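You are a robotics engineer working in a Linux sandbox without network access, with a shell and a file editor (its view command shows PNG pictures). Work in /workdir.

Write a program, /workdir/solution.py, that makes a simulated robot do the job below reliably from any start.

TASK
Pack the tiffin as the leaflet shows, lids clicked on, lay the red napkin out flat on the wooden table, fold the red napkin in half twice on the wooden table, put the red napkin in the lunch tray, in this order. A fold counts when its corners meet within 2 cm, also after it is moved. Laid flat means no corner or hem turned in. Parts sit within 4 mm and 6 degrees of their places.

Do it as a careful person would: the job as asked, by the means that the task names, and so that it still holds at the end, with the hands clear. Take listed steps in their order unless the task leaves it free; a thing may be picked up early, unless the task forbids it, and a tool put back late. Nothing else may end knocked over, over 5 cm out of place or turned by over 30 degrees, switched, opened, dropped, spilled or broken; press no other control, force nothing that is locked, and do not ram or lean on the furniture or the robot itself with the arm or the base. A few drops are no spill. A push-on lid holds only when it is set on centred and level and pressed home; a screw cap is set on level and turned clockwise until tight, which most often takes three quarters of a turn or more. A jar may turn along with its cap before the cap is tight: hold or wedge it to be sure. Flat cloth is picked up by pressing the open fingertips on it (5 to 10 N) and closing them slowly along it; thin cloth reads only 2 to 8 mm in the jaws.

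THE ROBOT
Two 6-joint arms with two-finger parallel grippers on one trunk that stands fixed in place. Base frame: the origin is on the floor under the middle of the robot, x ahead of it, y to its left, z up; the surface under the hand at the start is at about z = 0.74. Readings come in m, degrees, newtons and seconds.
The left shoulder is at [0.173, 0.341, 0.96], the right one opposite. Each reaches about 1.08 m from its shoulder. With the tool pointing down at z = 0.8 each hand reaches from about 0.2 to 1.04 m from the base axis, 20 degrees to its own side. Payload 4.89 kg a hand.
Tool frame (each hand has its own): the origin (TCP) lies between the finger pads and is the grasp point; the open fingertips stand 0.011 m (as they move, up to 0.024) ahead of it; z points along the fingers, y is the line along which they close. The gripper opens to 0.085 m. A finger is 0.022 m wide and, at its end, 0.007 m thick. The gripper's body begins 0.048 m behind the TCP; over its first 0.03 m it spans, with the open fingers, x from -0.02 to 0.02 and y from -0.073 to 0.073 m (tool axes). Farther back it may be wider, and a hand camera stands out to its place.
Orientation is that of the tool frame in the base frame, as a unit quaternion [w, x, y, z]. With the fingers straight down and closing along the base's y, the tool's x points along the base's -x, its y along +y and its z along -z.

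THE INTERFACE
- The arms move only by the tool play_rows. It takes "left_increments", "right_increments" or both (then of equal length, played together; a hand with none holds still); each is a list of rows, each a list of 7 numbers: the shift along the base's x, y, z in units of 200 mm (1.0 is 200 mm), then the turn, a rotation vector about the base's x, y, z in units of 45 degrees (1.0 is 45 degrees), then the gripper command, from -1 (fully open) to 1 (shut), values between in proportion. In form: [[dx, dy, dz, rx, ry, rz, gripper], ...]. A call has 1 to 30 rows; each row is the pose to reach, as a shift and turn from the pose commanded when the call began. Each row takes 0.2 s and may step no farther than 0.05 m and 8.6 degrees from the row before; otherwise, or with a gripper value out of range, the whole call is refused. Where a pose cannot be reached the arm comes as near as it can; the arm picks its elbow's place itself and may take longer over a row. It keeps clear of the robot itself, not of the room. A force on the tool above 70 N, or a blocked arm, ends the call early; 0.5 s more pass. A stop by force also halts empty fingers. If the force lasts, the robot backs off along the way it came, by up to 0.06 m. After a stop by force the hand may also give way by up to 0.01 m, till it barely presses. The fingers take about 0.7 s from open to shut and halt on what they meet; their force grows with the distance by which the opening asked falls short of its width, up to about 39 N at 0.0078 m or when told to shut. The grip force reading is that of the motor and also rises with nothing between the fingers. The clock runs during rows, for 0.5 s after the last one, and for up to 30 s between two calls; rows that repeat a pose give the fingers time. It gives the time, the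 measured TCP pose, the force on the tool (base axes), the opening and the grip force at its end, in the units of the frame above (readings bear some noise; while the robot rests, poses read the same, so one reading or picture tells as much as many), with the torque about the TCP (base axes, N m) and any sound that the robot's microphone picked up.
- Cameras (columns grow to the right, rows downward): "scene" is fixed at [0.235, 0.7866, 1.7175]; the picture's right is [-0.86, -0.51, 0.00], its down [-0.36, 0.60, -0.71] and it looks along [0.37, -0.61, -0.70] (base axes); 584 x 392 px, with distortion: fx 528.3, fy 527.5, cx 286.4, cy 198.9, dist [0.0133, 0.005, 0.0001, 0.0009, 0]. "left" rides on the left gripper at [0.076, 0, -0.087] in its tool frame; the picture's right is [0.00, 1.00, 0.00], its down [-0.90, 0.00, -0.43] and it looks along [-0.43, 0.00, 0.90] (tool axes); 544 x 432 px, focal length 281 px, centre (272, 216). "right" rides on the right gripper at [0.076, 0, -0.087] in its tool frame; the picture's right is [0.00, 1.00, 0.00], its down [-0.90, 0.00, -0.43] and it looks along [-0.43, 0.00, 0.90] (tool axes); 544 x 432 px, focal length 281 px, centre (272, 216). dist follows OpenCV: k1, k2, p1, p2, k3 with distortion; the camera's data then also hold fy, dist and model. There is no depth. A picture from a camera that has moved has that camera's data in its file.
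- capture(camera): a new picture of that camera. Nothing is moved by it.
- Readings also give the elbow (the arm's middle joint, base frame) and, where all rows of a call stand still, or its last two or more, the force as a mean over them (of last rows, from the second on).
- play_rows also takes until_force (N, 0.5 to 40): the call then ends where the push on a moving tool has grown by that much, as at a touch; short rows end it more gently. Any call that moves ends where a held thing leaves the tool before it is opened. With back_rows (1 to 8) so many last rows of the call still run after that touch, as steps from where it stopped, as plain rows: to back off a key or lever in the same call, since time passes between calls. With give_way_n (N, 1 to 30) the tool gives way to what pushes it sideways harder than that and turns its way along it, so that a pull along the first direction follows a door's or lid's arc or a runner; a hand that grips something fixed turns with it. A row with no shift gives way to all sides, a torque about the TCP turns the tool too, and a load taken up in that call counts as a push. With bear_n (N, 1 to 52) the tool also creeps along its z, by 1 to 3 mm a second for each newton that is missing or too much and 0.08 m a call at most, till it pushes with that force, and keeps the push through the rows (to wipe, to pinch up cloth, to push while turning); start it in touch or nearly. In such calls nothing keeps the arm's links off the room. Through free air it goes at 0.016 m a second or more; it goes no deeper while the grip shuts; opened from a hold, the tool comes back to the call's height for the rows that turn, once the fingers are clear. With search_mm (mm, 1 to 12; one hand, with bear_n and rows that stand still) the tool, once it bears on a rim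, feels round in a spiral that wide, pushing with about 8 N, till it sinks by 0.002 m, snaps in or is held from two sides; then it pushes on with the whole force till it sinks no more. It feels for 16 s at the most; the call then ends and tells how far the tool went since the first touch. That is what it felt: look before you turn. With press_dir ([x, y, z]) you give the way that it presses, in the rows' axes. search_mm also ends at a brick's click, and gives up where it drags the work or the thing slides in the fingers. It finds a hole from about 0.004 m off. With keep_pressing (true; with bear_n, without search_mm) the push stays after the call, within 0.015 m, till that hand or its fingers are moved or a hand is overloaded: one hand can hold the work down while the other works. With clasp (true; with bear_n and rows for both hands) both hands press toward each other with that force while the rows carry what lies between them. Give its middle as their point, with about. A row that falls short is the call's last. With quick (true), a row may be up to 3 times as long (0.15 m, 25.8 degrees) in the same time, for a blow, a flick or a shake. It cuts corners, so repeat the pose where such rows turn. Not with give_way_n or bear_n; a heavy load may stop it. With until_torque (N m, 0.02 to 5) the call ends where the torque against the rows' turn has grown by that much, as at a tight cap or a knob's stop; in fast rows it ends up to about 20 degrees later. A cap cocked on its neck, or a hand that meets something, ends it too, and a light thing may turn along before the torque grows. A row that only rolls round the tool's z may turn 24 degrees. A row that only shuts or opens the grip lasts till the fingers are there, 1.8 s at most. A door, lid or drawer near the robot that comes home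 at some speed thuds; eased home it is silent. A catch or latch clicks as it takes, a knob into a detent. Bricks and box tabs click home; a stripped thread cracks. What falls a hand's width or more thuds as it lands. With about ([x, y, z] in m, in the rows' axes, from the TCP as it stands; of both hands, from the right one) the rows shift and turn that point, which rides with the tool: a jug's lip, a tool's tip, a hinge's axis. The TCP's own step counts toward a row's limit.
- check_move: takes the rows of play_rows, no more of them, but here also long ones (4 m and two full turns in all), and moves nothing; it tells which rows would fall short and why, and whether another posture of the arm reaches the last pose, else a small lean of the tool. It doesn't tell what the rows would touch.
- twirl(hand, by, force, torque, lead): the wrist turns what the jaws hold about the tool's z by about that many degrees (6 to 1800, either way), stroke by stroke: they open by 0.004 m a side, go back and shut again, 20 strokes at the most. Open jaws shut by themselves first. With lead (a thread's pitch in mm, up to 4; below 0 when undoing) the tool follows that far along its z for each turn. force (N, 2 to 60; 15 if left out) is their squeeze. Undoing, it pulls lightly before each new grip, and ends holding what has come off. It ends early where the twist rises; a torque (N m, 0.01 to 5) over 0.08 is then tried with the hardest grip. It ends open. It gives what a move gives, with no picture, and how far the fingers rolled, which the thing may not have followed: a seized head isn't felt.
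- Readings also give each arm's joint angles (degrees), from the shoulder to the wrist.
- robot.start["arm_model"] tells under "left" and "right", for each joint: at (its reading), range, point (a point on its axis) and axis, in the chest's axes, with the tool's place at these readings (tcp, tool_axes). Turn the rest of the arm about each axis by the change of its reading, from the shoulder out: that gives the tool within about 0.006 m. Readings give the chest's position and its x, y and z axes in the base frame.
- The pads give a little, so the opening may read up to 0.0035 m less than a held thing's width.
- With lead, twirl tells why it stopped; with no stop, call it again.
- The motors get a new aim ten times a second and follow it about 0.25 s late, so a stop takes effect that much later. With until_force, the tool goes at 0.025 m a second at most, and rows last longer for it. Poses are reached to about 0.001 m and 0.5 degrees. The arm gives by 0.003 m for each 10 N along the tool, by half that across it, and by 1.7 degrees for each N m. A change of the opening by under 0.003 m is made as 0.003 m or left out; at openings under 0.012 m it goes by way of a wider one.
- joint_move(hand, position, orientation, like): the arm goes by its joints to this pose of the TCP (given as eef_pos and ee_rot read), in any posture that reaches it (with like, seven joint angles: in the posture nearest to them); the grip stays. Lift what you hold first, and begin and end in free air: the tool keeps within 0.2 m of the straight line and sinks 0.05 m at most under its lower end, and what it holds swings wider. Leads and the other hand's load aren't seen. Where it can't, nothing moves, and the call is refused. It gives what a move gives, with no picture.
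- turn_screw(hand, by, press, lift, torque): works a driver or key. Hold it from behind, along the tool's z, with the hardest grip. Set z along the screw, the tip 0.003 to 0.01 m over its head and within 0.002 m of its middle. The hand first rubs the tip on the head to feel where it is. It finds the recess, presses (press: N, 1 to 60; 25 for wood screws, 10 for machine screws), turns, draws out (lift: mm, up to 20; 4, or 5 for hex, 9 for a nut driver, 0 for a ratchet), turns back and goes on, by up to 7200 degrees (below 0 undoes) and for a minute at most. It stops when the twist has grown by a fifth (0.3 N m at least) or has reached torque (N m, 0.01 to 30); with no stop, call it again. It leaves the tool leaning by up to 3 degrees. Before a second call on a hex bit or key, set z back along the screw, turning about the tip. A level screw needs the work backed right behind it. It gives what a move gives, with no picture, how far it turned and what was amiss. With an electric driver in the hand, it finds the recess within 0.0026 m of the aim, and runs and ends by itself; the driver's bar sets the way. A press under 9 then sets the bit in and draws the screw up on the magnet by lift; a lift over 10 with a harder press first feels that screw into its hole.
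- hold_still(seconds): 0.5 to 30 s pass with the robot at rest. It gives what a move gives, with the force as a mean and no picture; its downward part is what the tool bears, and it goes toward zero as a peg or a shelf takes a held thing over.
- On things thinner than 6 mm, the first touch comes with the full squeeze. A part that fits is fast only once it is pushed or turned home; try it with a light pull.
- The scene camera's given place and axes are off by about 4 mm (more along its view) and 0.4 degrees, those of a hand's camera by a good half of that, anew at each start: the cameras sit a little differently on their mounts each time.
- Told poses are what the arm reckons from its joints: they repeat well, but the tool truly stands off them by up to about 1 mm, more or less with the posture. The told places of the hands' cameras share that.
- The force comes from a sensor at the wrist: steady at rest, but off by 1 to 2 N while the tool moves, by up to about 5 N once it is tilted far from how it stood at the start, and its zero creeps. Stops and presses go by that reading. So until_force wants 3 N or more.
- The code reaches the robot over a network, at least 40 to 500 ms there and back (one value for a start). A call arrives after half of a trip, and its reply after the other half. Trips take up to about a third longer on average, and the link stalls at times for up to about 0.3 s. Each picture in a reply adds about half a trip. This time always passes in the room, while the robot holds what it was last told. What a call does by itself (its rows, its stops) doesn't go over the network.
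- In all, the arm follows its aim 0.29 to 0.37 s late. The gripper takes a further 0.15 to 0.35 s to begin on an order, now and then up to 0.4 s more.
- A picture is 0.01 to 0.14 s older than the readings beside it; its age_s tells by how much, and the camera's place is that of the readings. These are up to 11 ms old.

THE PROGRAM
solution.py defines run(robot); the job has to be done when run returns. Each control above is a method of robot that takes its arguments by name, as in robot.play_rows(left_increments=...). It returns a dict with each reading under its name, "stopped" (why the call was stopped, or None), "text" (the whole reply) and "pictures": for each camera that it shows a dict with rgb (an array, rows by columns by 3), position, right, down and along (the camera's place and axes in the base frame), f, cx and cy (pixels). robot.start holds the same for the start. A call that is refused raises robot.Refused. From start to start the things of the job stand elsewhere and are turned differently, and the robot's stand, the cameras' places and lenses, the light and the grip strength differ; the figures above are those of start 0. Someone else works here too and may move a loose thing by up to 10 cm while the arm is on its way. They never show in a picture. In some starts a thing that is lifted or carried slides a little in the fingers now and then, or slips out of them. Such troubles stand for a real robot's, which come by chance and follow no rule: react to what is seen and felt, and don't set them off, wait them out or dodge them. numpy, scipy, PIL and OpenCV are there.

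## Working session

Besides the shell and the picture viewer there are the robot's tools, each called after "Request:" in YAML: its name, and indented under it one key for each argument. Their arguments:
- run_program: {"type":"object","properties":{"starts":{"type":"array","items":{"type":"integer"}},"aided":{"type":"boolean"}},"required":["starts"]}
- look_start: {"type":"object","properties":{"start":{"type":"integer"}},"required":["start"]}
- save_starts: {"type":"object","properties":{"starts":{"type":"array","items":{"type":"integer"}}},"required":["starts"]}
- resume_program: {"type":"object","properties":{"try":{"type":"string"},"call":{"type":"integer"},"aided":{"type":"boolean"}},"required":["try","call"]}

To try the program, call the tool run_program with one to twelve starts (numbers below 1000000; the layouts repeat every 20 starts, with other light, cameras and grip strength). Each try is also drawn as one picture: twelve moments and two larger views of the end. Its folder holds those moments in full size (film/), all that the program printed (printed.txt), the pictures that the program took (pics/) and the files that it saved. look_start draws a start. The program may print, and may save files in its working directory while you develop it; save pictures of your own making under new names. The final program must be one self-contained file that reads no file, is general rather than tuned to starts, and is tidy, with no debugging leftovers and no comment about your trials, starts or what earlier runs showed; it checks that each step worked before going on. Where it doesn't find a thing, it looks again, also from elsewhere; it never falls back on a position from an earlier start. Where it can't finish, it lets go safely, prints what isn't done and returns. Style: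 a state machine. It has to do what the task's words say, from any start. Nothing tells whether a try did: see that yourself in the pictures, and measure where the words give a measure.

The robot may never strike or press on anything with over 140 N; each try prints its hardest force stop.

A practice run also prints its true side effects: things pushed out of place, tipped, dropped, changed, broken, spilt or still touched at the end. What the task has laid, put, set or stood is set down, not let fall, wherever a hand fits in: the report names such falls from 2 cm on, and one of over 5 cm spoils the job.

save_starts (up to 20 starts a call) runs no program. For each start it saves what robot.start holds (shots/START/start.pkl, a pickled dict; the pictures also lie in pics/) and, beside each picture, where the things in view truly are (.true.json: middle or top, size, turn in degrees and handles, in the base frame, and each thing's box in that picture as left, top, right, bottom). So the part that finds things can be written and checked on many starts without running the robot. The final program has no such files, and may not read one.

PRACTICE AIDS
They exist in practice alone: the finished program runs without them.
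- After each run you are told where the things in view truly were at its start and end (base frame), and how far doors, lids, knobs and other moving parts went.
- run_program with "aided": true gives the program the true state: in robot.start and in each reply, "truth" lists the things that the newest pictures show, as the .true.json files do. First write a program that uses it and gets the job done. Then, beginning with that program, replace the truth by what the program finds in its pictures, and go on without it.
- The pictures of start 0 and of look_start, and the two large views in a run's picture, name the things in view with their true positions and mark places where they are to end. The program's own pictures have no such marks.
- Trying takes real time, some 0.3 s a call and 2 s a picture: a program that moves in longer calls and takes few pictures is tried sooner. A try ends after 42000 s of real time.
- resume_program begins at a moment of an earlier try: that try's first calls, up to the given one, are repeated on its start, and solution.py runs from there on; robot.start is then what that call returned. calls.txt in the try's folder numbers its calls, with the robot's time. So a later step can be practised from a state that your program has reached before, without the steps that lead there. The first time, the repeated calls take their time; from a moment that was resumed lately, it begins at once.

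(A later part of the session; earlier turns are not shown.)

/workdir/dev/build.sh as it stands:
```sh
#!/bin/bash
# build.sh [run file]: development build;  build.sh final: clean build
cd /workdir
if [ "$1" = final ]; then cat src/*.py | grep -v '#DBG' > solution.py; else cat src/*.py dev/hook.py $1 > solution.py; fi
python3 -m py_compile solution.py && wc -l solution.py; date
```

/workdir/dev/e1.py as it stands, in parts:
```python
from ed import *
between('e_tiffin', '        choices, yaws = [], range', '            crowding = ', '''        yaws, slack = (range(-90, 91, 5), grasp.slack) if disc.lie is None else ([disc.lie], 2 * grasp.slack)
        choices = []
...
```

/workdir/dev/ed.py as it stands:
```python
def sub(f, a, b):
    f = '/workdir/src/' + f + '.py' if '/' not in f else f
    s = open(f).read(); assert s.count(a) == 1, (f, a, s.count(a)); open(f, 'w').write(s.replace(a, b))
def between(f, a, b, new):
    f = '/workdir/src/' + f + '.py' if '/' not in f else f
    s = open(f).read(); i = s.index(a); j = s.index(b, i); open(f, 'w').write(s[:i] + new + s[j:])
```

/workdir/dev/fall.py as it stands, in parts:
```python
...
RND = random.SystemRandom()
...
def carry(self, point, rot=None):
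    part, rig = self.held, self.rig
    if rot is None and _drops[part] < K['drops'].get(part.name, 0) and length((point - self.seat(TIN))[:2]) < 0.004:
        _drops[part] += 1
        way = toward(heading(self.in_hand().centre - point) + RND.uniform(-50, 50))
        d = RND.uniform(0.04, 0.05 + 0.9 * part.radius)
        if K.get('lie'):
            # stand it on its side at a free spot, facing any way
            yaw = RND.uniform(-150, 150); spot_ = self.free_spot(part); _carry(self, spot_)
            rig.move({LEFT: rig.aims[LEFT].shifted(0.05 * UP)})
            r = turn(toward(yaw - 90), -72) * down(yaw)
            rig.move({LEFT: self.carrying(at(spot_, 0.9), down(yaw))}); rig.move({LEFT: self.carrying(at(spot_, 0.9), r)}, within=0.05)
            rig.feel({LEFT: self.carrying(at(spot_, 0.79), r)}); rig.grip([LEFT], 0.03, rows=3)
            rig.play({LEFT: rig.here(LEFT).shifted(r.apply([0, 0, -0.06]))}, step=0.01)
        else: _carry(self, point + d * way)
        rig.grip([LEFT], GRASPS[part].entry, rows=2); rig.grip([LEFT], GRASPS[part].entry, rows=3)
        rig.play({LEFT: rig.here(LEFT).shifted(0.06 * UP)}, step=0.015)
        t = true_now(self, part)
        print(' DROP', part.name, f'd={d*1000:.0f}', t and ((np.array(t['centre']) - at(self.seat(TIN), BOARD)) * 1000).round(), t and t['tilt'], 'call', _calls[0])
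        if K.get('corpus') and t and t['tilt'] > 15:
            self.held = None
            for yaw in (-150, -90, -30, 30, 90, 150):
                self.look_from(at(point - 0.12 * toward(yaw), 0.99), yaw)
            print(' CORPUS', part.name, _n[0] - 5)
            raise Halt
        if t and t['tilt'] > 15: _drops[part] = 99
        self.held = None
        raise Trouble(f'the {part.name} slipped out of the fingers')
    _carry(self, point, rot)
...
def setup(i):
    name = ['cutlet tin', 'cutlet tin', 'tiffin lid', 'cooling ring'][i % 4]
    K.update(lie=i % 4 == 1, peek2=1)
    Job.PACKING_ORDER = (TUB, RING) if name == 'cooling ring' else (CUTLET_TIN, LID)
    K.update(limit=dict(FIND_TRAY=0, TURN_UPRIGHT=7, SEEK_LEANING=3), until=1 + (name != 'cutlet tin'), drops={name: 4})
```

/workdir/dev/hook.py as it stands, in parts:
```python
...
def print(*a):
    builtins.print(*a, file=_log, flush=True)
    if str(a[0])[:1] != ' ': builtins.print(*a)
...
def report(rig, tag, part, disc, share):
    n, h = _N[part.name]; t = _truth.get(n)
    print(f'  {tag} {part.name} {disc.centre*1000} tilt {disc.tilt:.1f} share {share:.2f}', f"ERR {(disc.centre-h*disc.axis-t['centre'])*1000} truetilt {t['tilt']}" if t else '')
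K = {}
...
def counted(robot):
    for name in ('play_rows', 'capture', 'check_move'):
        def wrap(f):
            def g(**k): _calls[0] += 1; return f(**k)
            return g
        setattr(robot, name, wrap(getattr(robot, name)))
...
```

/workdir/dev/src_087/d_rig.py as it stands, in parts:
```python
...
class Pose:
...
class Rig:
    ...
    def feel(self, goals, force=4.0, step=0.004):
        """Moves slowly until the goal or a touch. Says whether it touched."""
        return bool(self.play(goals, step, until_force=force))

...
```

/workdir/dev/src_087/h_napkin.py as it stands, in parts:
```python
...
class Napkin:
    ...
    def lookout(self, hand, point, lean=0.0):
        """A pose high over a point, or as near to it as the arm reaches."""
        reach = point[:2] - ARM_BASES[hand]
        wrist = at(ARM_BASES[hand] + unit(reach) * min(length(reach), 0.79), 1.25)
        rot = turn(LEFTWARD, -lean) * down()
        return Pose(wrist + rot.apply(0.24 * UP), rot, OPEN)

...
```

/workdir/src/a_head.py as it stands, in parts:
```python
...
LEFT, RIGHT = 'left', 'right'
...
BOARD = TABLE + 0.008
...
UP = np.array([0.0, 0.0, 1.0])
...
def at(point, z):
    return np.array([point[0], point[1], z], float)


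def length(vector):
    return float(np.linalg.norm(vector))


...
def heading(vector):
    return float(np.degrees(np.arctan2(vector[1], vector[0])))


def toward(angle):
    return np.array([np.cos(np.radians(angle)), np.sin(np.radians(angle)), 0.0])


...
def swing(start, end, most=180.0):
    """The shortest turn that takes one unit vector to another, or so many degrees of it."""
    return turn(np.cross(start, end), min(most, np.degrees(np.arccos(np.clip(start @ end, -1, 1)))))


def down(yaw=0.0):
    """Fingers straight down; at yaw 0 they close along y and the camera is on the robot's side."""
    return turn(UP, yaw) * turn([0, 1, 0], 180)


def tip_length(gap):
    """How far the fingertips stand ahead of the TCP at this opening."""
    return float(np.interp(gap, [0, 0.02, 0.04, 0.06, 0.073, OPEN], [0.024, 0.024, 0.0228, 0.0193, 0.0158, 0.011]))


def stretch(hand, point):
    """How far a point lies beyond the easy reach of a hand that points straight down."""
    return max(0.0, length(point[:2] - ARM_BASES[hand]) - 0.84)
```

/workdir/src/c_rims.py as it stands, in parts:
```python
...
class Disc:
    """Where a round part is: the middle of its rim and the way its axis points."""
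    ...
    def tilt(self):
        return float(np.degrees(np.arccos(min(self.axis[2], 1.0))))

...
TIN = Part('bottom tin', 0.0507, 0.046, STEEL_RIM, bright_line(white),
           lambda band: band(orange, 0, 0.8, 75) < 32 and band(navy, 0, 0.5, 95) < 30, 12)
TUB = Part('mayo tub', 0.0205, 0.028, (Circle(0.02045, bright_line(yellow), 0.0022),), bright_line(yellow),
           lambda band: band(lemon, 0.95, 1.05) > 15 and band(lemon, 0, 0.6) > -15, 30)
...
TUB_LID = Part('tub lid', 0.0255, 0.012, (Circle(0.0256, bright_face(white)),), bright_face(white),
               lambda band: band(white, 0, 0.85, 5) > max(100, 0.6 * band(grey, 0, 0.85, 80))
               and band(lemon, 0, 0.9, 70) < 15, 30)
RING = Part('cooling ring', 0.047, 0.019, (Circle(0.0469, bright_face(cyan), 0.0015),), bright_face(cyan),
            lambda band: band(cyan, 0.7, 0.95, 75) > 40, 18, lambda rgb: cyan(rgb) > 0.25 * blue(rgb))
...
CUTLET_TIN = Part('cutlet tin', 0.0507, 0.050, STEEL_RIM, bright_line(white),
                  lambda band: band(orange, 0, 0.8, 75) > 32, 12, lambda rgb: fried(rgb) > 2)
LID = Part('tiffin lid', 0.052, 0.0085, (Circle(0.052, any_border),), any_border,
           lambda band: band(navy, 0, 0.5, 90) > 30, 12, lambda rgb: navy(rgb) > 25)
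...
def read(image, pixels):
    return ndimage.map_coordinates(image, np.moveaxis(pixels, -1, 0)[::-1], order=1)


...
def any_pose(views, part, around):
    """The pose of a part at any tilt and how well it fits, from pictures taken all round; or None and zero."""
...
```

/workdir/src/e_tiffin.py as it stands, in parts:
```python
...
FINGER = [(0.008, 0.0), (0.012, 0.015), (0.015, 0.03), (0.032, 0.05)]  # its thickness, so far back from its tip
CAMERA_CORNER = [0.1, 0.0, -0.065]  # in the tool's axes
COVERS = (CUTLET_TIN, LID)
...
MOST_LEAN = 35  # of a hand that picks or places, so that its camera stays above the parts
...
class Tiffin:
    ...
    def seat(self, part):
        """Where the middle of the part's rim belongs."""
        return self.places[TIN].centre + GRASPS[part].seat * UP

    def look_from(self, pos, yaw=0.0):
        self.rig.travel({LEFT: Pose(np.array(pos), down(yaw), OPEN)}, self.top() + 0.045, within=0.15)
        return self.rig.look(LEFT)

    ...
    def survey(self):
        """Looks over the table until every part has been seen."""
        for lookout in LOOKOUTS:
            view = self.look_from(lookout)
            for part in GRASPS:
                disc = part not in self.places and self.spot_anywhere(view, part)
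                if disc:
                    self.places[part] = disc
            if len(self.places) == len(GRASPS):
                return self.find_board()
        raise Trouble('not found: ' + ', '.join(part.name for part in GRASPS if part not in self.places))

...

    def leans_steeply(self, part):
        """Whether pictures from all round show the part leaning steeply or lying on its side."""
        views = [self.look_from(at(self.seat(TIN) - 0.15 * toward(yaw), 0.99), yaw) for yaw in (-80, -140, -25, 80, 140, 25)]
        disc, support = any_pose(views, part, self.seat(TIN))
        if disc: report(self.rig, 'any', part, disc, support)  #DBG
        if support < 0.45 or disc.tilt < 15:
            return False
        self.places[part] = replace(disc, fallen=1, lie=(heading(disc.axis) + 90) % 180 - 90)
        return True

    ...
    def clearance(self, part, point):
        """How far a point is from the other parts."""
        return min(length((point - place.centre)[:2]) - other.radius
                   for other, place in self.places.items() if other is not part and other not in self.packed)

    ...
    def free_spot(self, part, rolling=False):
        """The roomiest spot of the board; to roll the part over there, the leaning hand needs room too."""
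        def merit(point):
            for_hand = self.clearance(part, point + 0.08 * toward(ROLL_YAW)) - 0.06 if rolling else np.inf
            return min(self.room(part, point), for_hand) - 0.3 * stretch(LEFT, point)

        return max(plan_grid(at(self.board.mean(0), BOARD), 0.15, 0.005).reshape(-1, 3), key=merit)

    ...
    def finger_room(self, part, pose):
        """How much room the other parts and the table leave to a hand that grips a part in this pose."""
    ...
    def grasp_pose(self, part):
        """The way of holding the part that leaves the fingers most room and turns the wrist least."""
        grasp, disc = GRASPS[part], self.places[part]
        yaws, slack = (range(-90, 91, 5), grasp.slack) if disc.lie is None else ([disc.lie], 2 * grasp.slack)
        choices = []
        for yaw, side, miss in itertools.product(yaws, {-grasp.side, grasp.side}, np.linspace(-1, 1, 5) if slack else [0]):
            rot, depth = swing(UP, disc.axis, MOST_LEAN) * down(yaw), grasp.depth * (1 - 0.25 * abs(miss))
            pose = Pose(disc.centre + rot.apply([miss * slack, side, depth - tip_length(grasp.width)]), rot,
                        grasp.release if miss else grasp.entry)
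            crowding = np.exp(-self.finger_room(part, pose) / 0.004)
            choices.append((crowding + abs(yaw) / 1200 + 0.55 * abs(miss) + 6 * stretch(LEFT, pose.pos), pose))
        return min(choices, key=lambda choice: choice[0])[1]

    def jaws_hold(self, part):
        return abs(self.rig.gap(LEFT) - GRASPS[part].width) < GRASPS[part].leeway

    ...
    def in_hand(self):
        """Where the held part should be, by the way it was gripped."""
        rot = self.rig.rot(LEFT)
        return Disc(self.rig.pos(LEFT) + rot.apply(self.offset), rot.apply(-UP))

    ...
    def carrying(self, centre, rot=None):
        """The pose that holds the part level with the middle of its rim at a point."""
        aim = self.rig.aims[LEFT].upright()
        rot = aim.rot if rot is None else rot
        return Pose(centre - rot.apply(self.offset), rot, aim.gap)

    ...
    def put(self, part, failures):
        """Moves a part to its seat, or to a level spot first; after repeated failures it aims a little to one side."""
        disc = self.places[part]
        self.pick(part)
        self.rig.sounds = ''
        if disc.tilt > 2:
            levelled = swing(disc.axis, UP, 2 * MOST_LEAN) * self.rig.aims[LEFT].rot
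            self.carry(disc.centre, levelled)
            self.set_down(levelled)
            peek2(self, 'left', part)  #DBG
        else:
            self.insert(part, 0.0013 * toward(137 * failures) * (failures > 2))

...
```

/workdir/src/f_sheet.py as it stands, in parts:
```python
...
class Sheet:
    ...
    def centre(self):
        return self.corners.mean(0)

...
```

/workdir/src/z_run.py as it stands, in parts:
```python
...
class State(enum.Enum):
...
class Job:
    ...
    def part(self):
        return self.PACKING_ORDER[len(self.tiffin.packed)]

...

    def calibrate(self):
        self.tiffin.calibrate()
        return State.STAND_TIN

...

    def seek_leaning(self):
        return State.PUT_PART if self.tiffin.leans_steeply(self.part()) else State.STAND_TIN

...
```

Request:
run_program:
  starts: [0,1,2,3,4,5,6,7]
  aided: true

```text
start 0: the program ran to its end; ended at 129 s after 74 calls; force stops 0; side effects: none; picture: runs/090_start0/film.png
truly, at the start (base frame, m): bottom tiffin tin middle [0.676, 0.269, 0.771], turned -90.0 degrees; mini mayo tub middle [0.575, 0.343, 0.762], turned 104.0 degrees; cooling ring middle [0.681, 0.401, 0.758], turned -90.0 degrees; cutlet tin middle [0.814, 0.269, 0.773], turned -90.0 degrees; white tub lid middle [0.556, 0.26, 0.755], turned -48.0 degrees; tiffin lid middle [0.814, 0.399, 0.765], turned -90.0 degrees; red napkin middle [0.734, 0.007, 0.754], its own corners [[0.901, 0.091, 0.741], [0.894, -0.089, 0.744], [0.569, -0.078, 0.741], [0.573, 0.087, 0.742]], 40% lying open; wooden table top [0.892, 0.005, 0.74], turned -90.0 degrees; lunch tray top [0.665, -0.324, 0.744], turned -89.0 degrees; lunch tray middle [0.665, -0.324, 0.749], turned -89.0 degrees
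truly, at the end (base frame, m): bottom tiffin tin middle [0.676, 0.269, 0.771], turned -90.0 degrees; mini mayo tub middle [0.575, 0.343, 0.762], turned 104.0 degrees; cooling ring middle [0.681, 0.401, 0.758], turned -90.0 degrees; cutlet tin middle [0.674, 0.268, 0.812], turned -92.0 degrees; white tub lid middle [0.556, 0.26, 0.755], turned -48.0 degrees; tiffin lid middle [0.814, 0.399, 0.765], turned -90.0 degrees; red napkin middle [0.734, 0.007, 0.754], its own corners [[0.901, 0.091, 0.741], [0.894, -0.089, 0.744], [0.569, -0.078, 0.741], [0.573, 0.087, 0.742]], 40% lying open; lunch tray top [0.665, -0.324, 0.744], turned -89.0 degrees; tiffin board middle [0.706, 0.333, 0.744], turned -90.0 degrees; lunch tray middle [0.665, -0.324, 0.749], turned -89.0 degrees; tiffin leaflet middle [1.081, 0.125, 0.873], turned -90.0 degrees
While putting a part in the tiffin: the cutlet tin slipped out of the fingers
REACHED

start 1: the program ran to its end; ended at 480 s after 217 calls; force stops 0; side effects: none; picture: runs/090_start1/film.png
truly, at the start (base frame, m): bottom tiffin tin middle [0.576, 0.119, 0.771], turned -90.0 degrees; mini mayo tub middle [0.446, 0.218, 0.762], turned -34.0 degrees; cooling ring middle [0.581, 0.251, 0.758], turned -90.0 degrees; cutlet tin middle [0.714, 0.119, 0.773], turned -90.0 degrees; white tub lid middle [0.471, 0.113, 0.755], turned 20.0 degrees; tiffin lid middle [0.714, 0.249, 0.765], turned -90.0 degrees; red napkin middle [0.634, -0.143, 0.754], its own corners [[0.801, -0.059, 0.741], [0.794, -0.238, 0.744], [0.469, -0.228, 0.741], [0.473, -0.063, 0.742]], 40% lying open; wooden table top [0.793, -0.145, 0.74], turned -90.0 degrees; lunch tray top [0.591, -0.473, 0.744], turned -90.0 degrees;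 tiffin board middle [0.606, 0.183, 0.744], turned -90.0 degrees; lunch tray middle [0.591, -0.473, 0.749], turned -90.0 degrees; tiffin leaflet middle [0.981, -0.025, 0.873], turned -90.0 degrees
truly, at the end (base frame, m): bottom tiffin tin middle [0.574, 0.12, 0.771], turned -91.0 degrees; mini mayo tub middle [0.446, 0.218, 0.762], turned -34.0 degrees; cooling ring middle [0.581, 0.251, 0.758], turned -90.0 degrees; cutlet tin middle [0.602, 0.032, 0.79], turned 46.0 degrees; white tub lid middle [0.471, 0.113, 0.755], turned 20.0 degrees; tiffin lid middle [0.714, 0.249, 0.765], turned -90.0 degrees; red napkin middle [0.634, -0.143, 0.754], its own corners [[0.801, -0.059, 0.741], [0.794, -0.238, 0.744], [0.469, -0.228, 0.741], [0.473, -0.063, 0.742]], 40% lying open; wooden table top [0.793, -0.145, 0.74], turned -90.0 degrees; lunch tray top [0.591, -0.473, 0.744], turned -90.0 degrees; tiffin board middle [0.606, 0.183, 0.744], turned -90.0 degrees; tiffin leaflet middle [0.981, -0.025, 0.873], turned -90.0 degrees; lunch tray middle [0.591, -0.473, 0.749], turned -90.0 degrees
While putting a part in the tiffin: the cutlet tin slipped out of the fingers
While putting a part in the tiffin: the cutlet tin slipped out of the fingers
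While putting a part in the tiffin: the cutlet tin slipped out of the fingers
While putting a part in the tiffin: the cutlet tin slipped out of the fingers
STOPPED SEEK_LEANING

start 2: the program ran to its end; ended at 347 s after 173 calls; force stops 0; side effects: tiffin cover on the floor; picture: runs/090_start2/film.png
truly, at the start (base frame, m): bottom tiffin tin middle [0.626, 0.169, 0.771], turned -90.0 degrees; mini mayo tub middle [0.539, 0.349, 0.762], turned -172.0 degrees; cooling ring middle [0.631, 0.301, 0.758], turned -90.0 degrees; cutlet tin middle [0.764, 0.169, 0.773], turned -90.0 degrees; white tub lid middle [0.492, 0.264, 0.755], turned -20.0 degrees; tiffin lid middle [0.764, 0.299, 0.765], turned -90.0 degrees; red napkin middle [0.684, -0.093, 0.754], its own corners [[0.851, -0.009, 0.741], [0.844, -0.188, 0.744], [0.519, -0.178, 0.741], [0.523, -0.013, 0.742]], 40% lying open; lunch tray top [0.641, -0.423, 0.744], turned -90.0 degrees; tiffin board middle [0.656, 0.233, 0.744], turned -90.0 degrees; lunch tray middle [0.641, -0.423, 0.749], turned -90.0 degrees
truly, at the end (base frame, m): bottom tiffin tin middle [0.626, 0.169, 0.771], turned -90.0 degrees; mini mayo tub middle [0.539, 0.349, 0.762], turned -172.0 degrees; cooling ring middle [0.631, 0.301, 0.758], turned -90.0 degrees; cutlet tin middle [0.626, 0.168, 0.812], turned -90.0 degrees; white tub lid middle [0.488, 0.266, 0.754], turned -22.0 degrees; red napkin middle [0.684, -0.093, 0.754], its own corners [[0.851, -0.009, 0.741], [0.844, -0.188, 0.744], [0.519, -0.178, 0.741], [0.523, -0.013, 0.742]], 40% lying open; wooden table top [0.843, -0.095, 0.74], turned -90.0 degrees; lunch tray top [0.641, -0.423, 0.744], turned -90.0 degrees; tiffin leaflet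 middle [1.031, 0.025, 0.873], turned -90.0 degrees; lunch tray middle [0.641, -0.423, 0.749], turned -90.0 degrees; tiffin board middle [0.656, 0.233, 0.744], turned -90.0 degrees
While putting a part in the tiffin: the tiffin lid slipped out of the fingers
While looking at a part: a hand cannot get to where it should
While looking at a part: a hand cannot get to where it should
While looking at a part: a hand cannot get to where it should
STOPPED SEEK_LEANING

start 3: the program ran to its end; ended at 198 s after 118 calls; force stops 0; side effects: none; picture: runs/090_start3/film.png
truly, at the start (base frame, m): bottom tiffin tin middle [0.576, 0.169, 0.771], turned -90.0 degrees; mini mayo tub middle [0.46, 0.103, 0.76], turned 32.0 degrees; cooling ring middle [0.581, 0.301, 0.758], turned -90.0 degrees; cutlet tin middle [0.714, 0.169, 0.773], turned -90.0 degrees; white tub lid middle [0.443, 0.223, 0.755], turned 40.0 degrees; tiffin lid middle [0.714, 0.299, 0.765], turned -90.0 degrees; red napkin middle [0.634, -0.093, 0.754], its own corners [[0.801, -0.009, 0.741], [0.794, -0.189, 0.744], [0.469, -0.178, 0.741], [0.473, -0.013, 0.742]], 40% lying open; wooden table top [0.792, -0.095, 0.74], turned -90.0 degrees; lunch tray top [0.591, -0.423, 0.744], turned -90.0 degrees; tiffin board middle [0.606, 0.233, 0.744], turned -90.0 degrees; lunch tray middle [0.591, -0.423, 0.749], turned -90.0 degrees; tiffin leaflet middle [0.981, 0.025, 0.873], turned -90.0 degrees
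truly, at the end (base frame, m): bottom tiffin tin middle [0.576, 0.169, 0.771], turned -90.0 degrees; mini mayo tub middle [0.576, 0.169, 0.766], turned 33.0 degrees; cooling ring middle [0.576, 0.169, 0.762], turned -91.0 degrees; cutlet tin middle [0.714, 0.169, 0.773], turned -90.0 degrees; white tub lid middle [0.443, 0.223, 0.755], turned 40.0 degrees; tiffin lid middle [0.714, 0.299, 0.765], turned -90.0 degrees; red napkin middle [0.634, -0.093, 0.754], its own corners [[0.801, -0.009, 0.741], [0.794, -0.189, 0.744], [0.469, -0.178, 0.741], [0.473, -0.013, 0.742]], 40% lying open; lunch tray top [0.591, -0.423, 0.744], turned -90.0 degrees; tiffin board middle [0.606, 0.233, 0.744], turned -90.0 degrees; lunch tray middle [0.591, -0.423, 0.749], turned -90.0 degrees; tiffin leaflet middle [0.981, 0.025, 0.873], turned -90.0 degrees
While putting a part in the tiffin: the cooling ring slipped out of the fingers
REACHED

start 4: the program ran to its end; ended at 376 s after 159 calls; force stops 0; side effects: none; picture: runs/090_start4/film.png
truly, at the start (base frame, m): bottom tiffin tin middle [0.724, 0.168, 0.771], turned -91.0 degrees; mini mayo tub middle [0.609, 0.326, 0.762], turned 130.0 degrees; cooling ring middle [0.732, 0.3, 0.758], turned -91.0 degrees; cutlet tin middle [0.862, 0.166, 0.773], turned -91.0 degrees; white tub lid middle [0.597, 0.097, 0.751], turned -172.0 degrees; tiffin lid middle [0.864, 0.296, 0.765], turned -91.0 degrees; red napkin middle [0.784, -0.093, 0.754], its own corners [[0.951, -0.009, 0.741], [0.944, -0.189, 0.744], [0.619, -0.178, 0.741], [0.623, -0.013, 0.742]], 40% lying open; wooden table top [0.942, -0.095, 0.74], turned -90.0 degrees; lunch tray top [0.741, -0.423, 0.744], turned -90.0 degrees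; tiffin board middle [0.755, 0.232, 0.744], turned -91.0 degrees
truly, at the end (base frame, m): bottom tiffin tin middle [0.724, 0.168, 0.771], turned -91.0 degrees; mini mayo tub middle [0.609, 0.326, 0.762], turned 130.0 degrees; cooling ring middle [0.732, 0.3, 0.758], turned -91.0 degrees; cutlet tin middle [0.712, 0.212, 0.819], turned -92.0 degrees; white tub lid middle [0.597, 0.097, 0.751], turned -172.0 degrees; tiffin lid middle [0.864, 0.296, 0.765], turned -91.0 degrees; red napkin middle [0.784, -0.093, 0.754], its own corners [[0.951, -0.009, 0.741], [0.944, -0.189, 0.744], [0.619, -0.178, 0.741], [0.623, -0.013, 0.742]], 40% lying open; wooden table top [0.942, -0.095, 0.74], turned -90.0 degrees; lunch tray top [0.741, -0.423, 0.744], turned -90.0 degrees; lunch tray middle [0.741, -0.423, 0.749], turned -90.0 degrees
While putting a part in the tiffin: the cutlet tin slipped out of the fingers
While putting a part in the tiffin: the cutlet tin slipped out of the fingers
While standing the bottom tin level: the bottom tin is not to be seen
While standing the bottom tin level: the bottom tin is not to be seen
STOPPED SEEK_LEANING

start 5: the program ran to its end; ended at 163 s after 87 calls; force stops 0; side effects: none; picture: runs/090_start5/film.png
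truly, at the start (base frame, m): bottom tiffin tin middle [0.726, 0.277, 0.771], turned -90.0 degrees; mini mayo tub middle [0.581, 0.424, 0.759], turned 161.0 degrees; cooling ring middle [0.731, 0.409, 0.758], turned -90.0 degrees; cutlet tin middle [0.864, 0.277, 0.773], turned -90.0 degrees; white tub lid middle [0.592, 0.307, 0.755], turned -14.0 degrees; tiffin lid middle [0.864, 0.407, 0.765], turned -90.0 degrees; red napkin middle [0.784, 0.007, 0.754], its own corners [[0.951, 0.091, 0.741], [0.944, -0.089, 0.744], [0.619, -0.078, 0.741], [0.623, 0.087, 0.742]], 40% lying open; wooden table top [0.942, 0.005, 0.74], turned -90.0 degrees; lunch tray top [0.741, -0.323, 0.744], turned -90.0 degrees; lunch tray middle [0.741, -0.323, 0.749], turned -90.0 degrees; tiffin board middle [0.756, 0.341, 0.744], turned -90.0 degrees
truly, at the end (base frame, m): bottom tiffin tin middle [0.724, 0.277, 0.771], turned -90.0 degrees; mini mayo tub middle [0.581, 0.424, 0.759], turned 161.0 degrees; cooling ring middle [0.731, 0.409, 0.758], turned -90.0 degrees; cutlet tin middle [0.822, 0.278, 0.794], turned -138.0 degrees; white tub lid middle [0.592, 0.307, 0.755], turned -14.0 degrees; tiffin lid middle [0.864, 0.407, 0.765], turned -90.0 degrees; red napkin middle [0.784, 0.007, 0.754], its own corners [[0.951, 0.091, 0.741], [0.944, -0.089, 0.744], [0.619, -0.078, 0.741], [0.623, 0.087, 0.742]], 40% lying open; wooden table top [0.942, 0.005, 0.74], turned -90.0 degrees; lunch tray top [0.741, -0.323, 0.744], turned -90.0 degrees; tiffin board middle [0.756, 0.341, 0.744], turned -90.0 degrees; tiffin leaflet middle [1.131, 0.125, 0.873], turned -90.0 degrees; lunch tray middle [0.741, -0.323, 0.749], turned -90.0 degrees
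While putting a part in the tiffin: the cutlet tin slipped out of the fingers
While putting a part in the tiffin: a hand cannot get to where it should
While putting a part in the tiffin: a hand cannot get to where it should
While putting a part in the tiffin: a hand cannot get to where it should
STOPPED SEEK_LEANING

start 6: the program ran to its end; ended at 243 s after 131 calls; force stops 0; side effects: none; picture: runs/090_start6/film.png
truly, at the start (base frame, m): bottom tiffin tin middle [0.626, 0.219, 0.771], turned -90.0 degrees; mini mayo tub middle [0.507, 0.302, 0.762], turned -4.0 degrees; cooling ring middle [0.631, 0.351, 0.758], turned -90.0 degrees; cutlet tin middle [0.764, 0.219, 0.773], turned -90.0 degrees; white tub lid middle [0.507, 0.149, 0.752], turned -59.0 degrees; tiffin lid middle [0.764, 0.349, 0.765], turned -90.0 degrees; red napkin middle [0.684, -0.043, 0.754], its own corners [[0.851, 0.041, 0.741], [0.844, -0.139, 0.744], [0.519, -0.128, 0.741], [0.523, 0.037, 0.742]], 40% lying open; wooden table top [0.842, -0.045, 0.74], turned -90.0 degrees; lunch tray top [0.641, -0.373, 0.744], turned -90.0 degrees; tiffin board middle [0.656, 0.283, 0.744], turned -90.0 degrees; lunch tray middle [0.641, -0.373, 0.749], turned -90.0 degrees; tiffin leaflet middle [1.031, 0.075, 0.873], turned -90.0 degrees
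truly, at the end (base frame, m): bottom tiffin tin middle [0.626, 0.219, 0.771], turned -90.0 degrees; mini mayo tub middle [0.507, 0.302, 0.762], turned -4.0 degrees; cooling ring middle [0.631, 0.351, 0.758], turned -90.0 degrees; cutlet tin middle [0.625, 0.218, 0.812], turned -89.0 degrees; white tub lid middle [0.507, 0.149, 0.752], turned -59.0 degrees; tiffin lid middle [0.729, 0.303, 0.768], turned -20.0 degrees; red napkin middle [0.684, -0.043, 0.754], its own corners [[0.851, 0.041, 0.741], [0.844, -0.139, 0.744], [0.519, -0.128, 0.741], [0.523, 0.037, 0.742]], 40% lying open; wooden table top [0.842, -0.045, 0.74], turned -90.0 degrees; lunch tray top [0.641, -0.373, 0.744], turned -90.0 degrees; tiffin leaflet middle [1.031, 0.075, 0.873], turned -90.0 degrees; lunch tray middle [0.641, -0.373, 0.749], turned -90.0 degrees; tiffin board middle [0.656, 0.283, 0.744], turned -90.0 degrees
While putting a part in the tiffin: the tiffin lid slipped out of the fingers
While putting a part in the tiffin: the tiffin lid slipped out of the fingers
While putting a part in the tiffin: the tiffin lid is not between the fingers
While looking at a part: a hand cannot get to where it should
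STOPPED SEEK_LEANING

start 7: the program ran to its end; ended at 214 s after 129 calls; force stops 0; side effects: none; picture: runs/090_start7/film.png
truly, at the start (base frame, m): bottom tiffin tin middle [0.623, 0.177, 0.771], turned -90.0 degrees; mini mayo tub middle [0.519, 0.22, 0.762], turned -166.0 degrees; cooling ring middle [0.628, 0.309, 0.758], turned -90.0 degrees; cutlet tin middle [0.761, 0.177, 0.773], turned -90.0 degrees; white tub lid middle [0.524, 0.099, 0.751], turned 71.0 degrees; tiffin lid middle [0.761, 0.307, 0.765], turned -90.0 degrees; red napkin middle [0.684, -0.093, 0.754], its own corners [[0.851, -0.009, 0.741], [0.844, -0.188, 0.744], [0.519, -0.178, 0.741], [0.523, -0.013, 0.742]], 40% lying open; wooden table top [0.843, -0.095, 0.74], turned -90.0 degrees; lunch tray top [0.619, -0.427, 0.744], turned -92.0 degrees; tiffin board middle [0.653, 0.241, 0.744], turned -90.0 degrees; lunch tray middle [0.619, -0.427, 0.749], turned -92.0 degrees
truly, at the end (base frame, m): bottom tiffin tin middle [0.623, 0.177, 0.771], turned -90.0 degrees; mini mayo tub middle [0.624, 0.177, 0.766], turned -166.0 degrees; cooling ring middle [0.624, 0.177, 0.762], turned -89.0 degrees; cutlet tin middle [0.761, 0.177, 0.773], turned -90.0 degrees; white tub lid middle [0.524, 0.099, 0.751], turned 71.0 degrees; tiffin lid middle [0.761, 0.307, 0.765], turned -90.0 degrees; red napkin middle [0.684, -0.093, 0.754], its own corners [[0.851, -0.009, 0.741], [0.844, -0.188, 0.744], [0.519, -0.178, 0.741], [0.523, -0.013, 0.742]], 40% lying open; wooden table top [0.843, -0.095, 0.74], turned -90.0 degrees; lunch tray top [0.619, -0.427, 0.744], turned -92.0 degrees; tiffin board middle [0.653, 0.241, 0.744], turned -90.0 degrees; lunch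 tray middle [0.619, -0.427, 0.749], turned -92.0 degrees; tiffin leaflet middle [1.031, 0.025, 0.873], turned -90.0 degrees
While putting a part in the tiffin: the cooling ring slipped out of the fingers
While putting a part in the tiffin: the cooling ring has slipped
REACHED
```

```bash
cd /workdir && cat > dev/f.sh <<'E'
#!/bin/bash
cd /workdir; for n in "$@"; do for d in $(ls -dv runs/${n}_*); do echo "== $d"; grep -E " DROP|PEEK left|  any |^[^ ]" $d/log.txt | grep -v "slipped out" | sed -E "s/gap 0.*//; s/While (putting a part in the tiffin|looking at a part)//; s/\(\[[^]]*\], //; s/any [a-z ]*\[[^]]*\]/any/; s/ +/ /g" | tr '\n' ';' | cut -c1-900; done; done
E
chmod +x dev/f.sh; dev/f.sh 090
```

```text
== runs/090_start0
 DROP cutlet tin d=88 [ 2. 83. 60.] 23 call 32; any tilt 23.9 share 0.81 ERR [-0.8 1.5 -0.8] truetilt 23; PEEK left 0) ;REACHED;
== runs/090_start1
 DROP cutlet tin d=95 [ 76. -89. 22.] 6 call 38; any tilt 7.8 share 0.86 ERR [ 1.3 2.5 -1.8] truetilt 6; PEEK left 0) ; DROP cutlet tin d=76 [ 92. -48. 25.] 0 call 97; any tilt 0.6 share 0.87 ERR [ 0.9 0.7 -1.7] truetilt 0; DROP cutlet tin d=51 [117. -91. 22.] 6 call 147; any tilt 6.9 share 0.91 ERR [ 2.3 2.1 -1.5] truetilt 6; PEEK left 0) ; DROP cutlet tin d=66 [ 26. -88. 42.] 44 call 216;STOPPED SEEK_LEANING;
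== runs/090_start2
 DROP tiffin lid d=53 [-786. 61. -708.] 33 call 52;: a hand cannot get to where it should;: a hand cannot get to where it should;: a hand cannot get to where it should;STOPPED SEEK_LEANING;
== runs/090_start3
 PEEK left 0) ; DROP cooling ring d=57 [18. 66. 38.] 45 call 70; any tilt 46.2 share 1.02 ERR [-0.1 1.7 -0.6] truetilt 45; PEEK left 0) ;REACHED;
== runs/090_start4
 DROP cutlet tin d=49 [37. 30. 71.] 0 call 32; any tilt 0.8 share 1.00 ERR [ 1. -0.1 -1.3] truetilt 0; DROP cutlet tin d=48 [-12. 43. 71.] 0 call 88; any tilt 1.4 share 1.04 ERR [ 0.2 0.6 -1.4] truetilt 0;While standing the bottom tin level: the bottom tin is not to be seen; any tilt 0.6 share 1.03 ERR [-0.2 1.5 -0.7] truetilt 0;While standing the bottom tin level: the bottom tin is not to be seen;STOPPED SEEK_LEANING;
== runs/090_start5
 DROP cutlet tin d=86 [97. 1. 46.] 34 call 38; any tilt 33.2 share 0.76 ERR [-0.1 0.8 -1. ] truetilt 34;: a hand cannot get to where it should; any tilt 33.5 share 0.78 ERR [-0.2 0.9 -1. ] truetilt 34;: a hand cannot get to where it should; any tilt 33.7 share 0.79 ERR [-0.2 1.4 -1.1] truetilt 34;: a hand cannot get to where it should;STOPPED SEEK_LEANING;
== runs/090_start6
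 DROP tiffin lid d=71 [56. 45. 52.] 81 call 52; any tilt 80.6 share 0.54 ERR [ 1.5 0.7 -0.8] truetilt 81; any tilt 85.4 share 0.58 ERR [ 0.4 0.1 -4. ] truetilt 83;: the tiffin lid is not between the fingers;: a hand cannot get to where it should;STOPPED SEEK_LEANING;
== runs/090_start7
 DROP cooling ring d=85 [-66. 59. 33.] 34 call 53; any tilt 33.6 share 1.06 ERR [-0.4 0.6 -0.3] truetilt 34; PEEK left 0) ;: the cooling ring has slipped; any tilt 1.1 share 1.15 ERR [0.4 0.2 0.5] truetilt 0;REACHED;
```

```bash
cd /workdir/dev && grep -B3 "cannot get" ../runs/090_start2/log.txt | head -8 | cut -c1-170; python3 - <<'E'
from ed import *
sub('a_head', 'def toward(angle):', '''def slant(vector):
    """The angle between a unit vector and the vertical."""
    return float(np.degrees(np.arccos(min(vector[2], 1.0))))


def toward(angle):''')
sub('c_rims', "        return float(np.degrees(np.arccos(min(self.axis[2], 1.0))))", "        return slant(self.axis)")
between('e_tiffin', "        choices = []\n", "    def jaws_hold", '''        leans = [MOST_LEAN] + [lean for lean in (20, 5) if lean < disc.tilt]
        misses = np.linspace(-1, 1, 5) if slack else [0]
        choices = []
        for yaw, lean, side, miss in itertools.product(yaws, leans, {-grasp.side, grasp.side}, misses):
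            square, rot = swing(UP, disc.axis) * down(yaw), swing(UP, disc.axis, lean) * down(yaw)
            pads = disc.centre + square.apply([miss * slack, side, grasp.depth * (1 - 0.25 * abs(miss)) - PAD])
            pose = Pose(pads + rot.apply([0, 0, PAD - tip_length(grasp.width)]), rot, grasp.release if miss else grasp.entry)
            crowding = np.exp(-self.finger_room(part, pose) / 0.004)
            strain = abs(yaw) / 1200 + 6 * stretch(LEFT, pose.pos - rot.apply(WRIST * UP))
            choices.append((crowding + strain + 0.55 * abs(miss) + max(0.0, disc.tilt - lean) / 150, pose))
        return min(choices, key=lambda choice: choice[0])[1]

'''.replace('misses', 'aims'))
sub('e_tiffin', "CAMERA_CORNER =", "PAD = 0.016     # from the fingertips back to the middle of the pads\nCAMERA_CORNER =")
sub('a_head', "UP = np", "WRIST = 0.24    # from the TCP back to the wrist\nUP = np")
sub('h_napkin', "rot.apply(0.24 * UP)", "rot.apply(WRIST * UP)")
between('e_tiffin', "    def leans_steeply", "    def calibrate", '''    def lies_askew(self, part):
        """Whether pictures from all round show the part tipped over or perched on another."""
        views = [self.look_from(at(self.seat(TIN) - 0.15 * toward(yaw), 0.99), yaw) for yaw in (-80, -140, -25, 80, 140, 25)]
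        disc, support = any_pose(views, part, self.seat(TIN))
        if disc: report(self.rig, 'any', part, disc, support)  #DBG
        if support < 0.45:
            return False
        perched = disc.centre[2] > BOARD + part.height + 0.015 and length(disc.centre - self.seat(part)) > 0.015
        if perched or disc.tilt > 15:
            self.places[part] = replace(disc, fallen=1, lie=(heading(disc.axis) + 90) % 180 - 90 if disc.tilt > 15 else None)
        return perched or disc.tilt > 15

''')
sub('e_tiffin', "        if disc.tilt > 2:\n            levelled = swing(disc.axis, UP, 2 * MOST_LEAN) * self.rig.aims[LEFT].rot\n", '''        if disc.fallen or disc.tilt > 2:
            rot = self.rig.aims[LEFT].rot
            levelled = swing(disc.axis, UP, slant(rot.apply(-UP)) + MOST_LEAN) * rot
''')
sub('e_tiffin', "            if disc:\n                yield disc.centre", "            if disc and disc.centre[0] < self.board[:, 0].max() + 0.1:\n                yield disc.centre")
s=open('/workdir/src/z_run.py').read().replace('leans_steeply','lies_askew').replace('SEEK_LEANING','LOOK_ROUND').replace('seek_leaning','look_round'); open('/workdir/src/z_run.py','w').write(s)
s=open('fall.py').read().replace('SEEK_LEANING=3','LOOK_ROUND=4').replace('-72)','-88)').replace("['cutlet tin', 'cutlet tin', 'tiffin lid', 'cooling ring'][i % 4]","['cutlet tin', 'cutlet tin', 'tiffin lid', 'cutlet tin'][i % 4]").replace('lie=i % 4 == 1','lie=i % 2').replace("spot_ = self.free_spot(part);", "spot_ = at(self.places[part].centre, BOARD) + [0.02, 0, 0];").replace("yaw = RND.uniform(-150, 150)","yaw = RND.choice([-1, 1]) * RND.uniform(100, 150)").replace("rig.feel({LEFT: self.carrying(at(spot_, 0.79), r)});", "rig.feel({LEFT: self.carrying(at(spot_, 0.79), r)}); print(' PEEK left at',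 self.in_hand().centre * 1000);"); open('fall.py','w').write(s)
E
cd .. && dev/build.sh dev/fall.py
```

```text
      t=168.2 l p=[0.8276, -0.0189, 0.9805] e=[-181.3    1.5   77.6] F=[-0.1, -0.4, 0.7] g=0.0852/0.0    REACH
      t=169.1 l p=[0.8292, -0.0179, 0.9788] e=[-179.7    2.5   75.9] F=[-0.1, -1.0, -0.5] g=0.0852/0.2    REACH
      t=170.0 l p=[0.8325, -0.0173, 0.9767] e=[-176.4    3.1   73.8] F=[0.3, -0.6, -0.1] g=0.0852/0.0    REACH
While looking at a part: a hand cannot get to where it should
--
      t=254.7 l p=[0.8252, -0.0195, 0.9827] e=[-187.7    0.6   78.4] F=[-0.4, -0.8, 0.5] g=0.0852/0.1    REACH
      t=255.7 l p=[0.8286, -0.0187, 0.9805] e=[-184.3    1.4   76.2] F=[0.4, -0.5, -0.2] g=0.0852/0.1    REACH
      t=256.6 l p=[0.8305, -0.018, 0.9787] e=[-182.4    2.1   74.4] F=[-0.4, 0.2, 0.4] g=0.0852/0.2    REACH
2034 solution.py
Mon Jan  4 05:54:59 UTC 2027
```

```bash
cd /workdir/dev && python3 - <<'E'
s=open('fall.py').read()
s=s.replace("yaw = RND.choice([-1, 1]) * RND.uniform(100, 150); spot_ = at(self.places[part].centre, BOARD) + [0.02, 0, 0];", "spot_ = self.free_spot(part); yaw = RND.choice([y for y in range(-155, 156, 5) if min(self.clearance(part, spot_ + k * toward(y)) for k in (0.08, 0.15, 0.22)) > 0.085] or [110]);")
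s=s.replace("else (CUTLET_TIN, LID)", "else (TUB, TUB_LID, RING, CUTLET_TIN, LID) if K['lie'] else (CUTLET_TIN, LID)").replace("until=1 + (name != 'cutlet tin')", "until=4 if K['lie'] else 1 + (name != 'cutlet tin')")
open('fall.py','w').write(s)
E
cat > r239.py <<E
def setup(i):
    K.update(peek2=1, limit=dict(FIND_TRAY=0, LOOK_ROUND=4))
def begin(job, robot):
    counted(robot); setup(0); t = job.tiffin
    job.rig.cameras[LEFT].mount = np.array($(grep MOUNT ../runs/088_start239/log.txt | sed 's/ MOUNT //'))
    t.places = {TIN: Disc(np.array([0.576, 0.169, 0.794]), UP), CUTLET_TIN: Disc(np.array([0.714, 0.169, 0.798]), UP), LID: Disc(np.array([0.714, 0.299, 0.7565]), UP)}
    t.packed = [TUB, TUB_LID, RING]; t.places.update({p: Disc(t.seat(p), UP) for p in t.packed})
    t.board = np.array([[0.426, 0.113], [0.786, 0.113], [0.786, 0.353], [0.426, 0.353]])
    return State.LOOK_ROUND
E
cd .. && dev/build.sh dev/r239.py
```

```text
1996 solution.py
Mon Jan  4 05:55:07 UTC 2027
```

Request:
resume_program:
  try: "087_start239"
  call: 114
  aided: true

```text
start 239: the program ran to its end; ended at 315 s after 64 calls; force stops 0; side effects: none; picture: runs/091_start239/film.png
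truly, at the start (base frame, m): bottom tiffin tin middle [0.576, 0.169, 0.771], turned -90.0 degrees; mini mayo tub middle [0.449, 0.321, 0.762], turned 167.0 degrees; cooling ring middle [0.581, 0.301, 0.758], turned -90.0 degrees; cutlet tin middle [0.714, 0.169, 0.773], turned -90.0 degrees; white tub lid middle [0.444, 0.11, 0.752], turned -18.0 degrees; tiffin lid middle [0.714, 0.299, 0.765], turned -90.0 degrees; red napkin middle [0.634, -0.093, 0.754], its own corners [[0.801, -0.009, 0.741], [0.794, -0.189, 0.744], [0.469, -0.178, 0.741], [0.473, -0.013, 0.742]], 40% lying open; wooden table top [0.792, -0.095, 0.74], turned -90.0 degrees; lunch tray top [0.591, -0.423, 0.744], turned -90.0 degrees; lunch tray middle [0.591, -0.423, 0.749], turned -90.0 degrees; tiffin board middle [0.606, 0.233, 0.744], turned -90.0 degrees
truly, at the end (base frame, m): bottom tiffin tin middle [0.55, 0.17, 0.771], turned -83.0 degrees; mini mayo tub middle [0.551, 0.17, 0.766], turned 174.0 degrees; cooling ring middle [0.551, 0.17, 0.762], turned -83.0 degrees; cutlet tin middle [0.649, 0.211, 0.8], turned -161.0 degrees; white tub lid middle [0.551, 0.17, 0.779], turned -11.0 degrees; tiffin lid middle [0.714, 0.299, 0.765], turned -90.0 degrees; red napkin middle [0.634, -0.093, 0.754], its own corners [[0.801, -0.009, 0.741], [0.794, -0.189, 0.744], [0.469, -0.178, 0.741], [0.473, -0.013, 0.742]], 40% lying open; wooden table top [0.792, -0.095, 0.74], turned -90.0 degrees; lunch tray top [0.591, -0.423, 0.744], turned -90.0 degrees; tiffin board middle [0.606, 0.233, 0.744], turned -90.0 degrees; lunch tray middle [0.591, -0.423, 0.749], turned -90.0 degrees; tiffin leaflet middle [0.981, 0.025, 0.873], turned -90.0 degrees
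While putting a part in the tiffin: the cutlet tin is not between the fingers
While putting a part in the tiffin: the cutlet tin is not between the fingers
While putting a part in the tiffin: the cutlet tin is not between the fingers
While putting a part in the tiffin: the cutlet tin is not between the fingers
STOPPED LOOK_ROUND
```

```bash
cd /workdir && dev/f.sh 091
```

```text
== runs/091_start239
 any tilt 91.2 share 0.67 ERR [-0.7 0.9 1.9] truetilt 90;: the cutlet tin is not between the fingers; any tilt 90.7 share 0.66 ERR [-0.6 0.7 1.6] truetilt 90;: the cutlet tin is not between the fingers; any tilt 90.3 share 0.67 ERR [-1.1 1. 0.9] truetilt 90;: the cutlet tin is not between the fingers; any tilt 90.8 share 0.66 ERR [-0.6 0.9 1.9] truetilt 90;: the cutlet tin is not between the fingers;STOPPED LOOK_ROUND;
```

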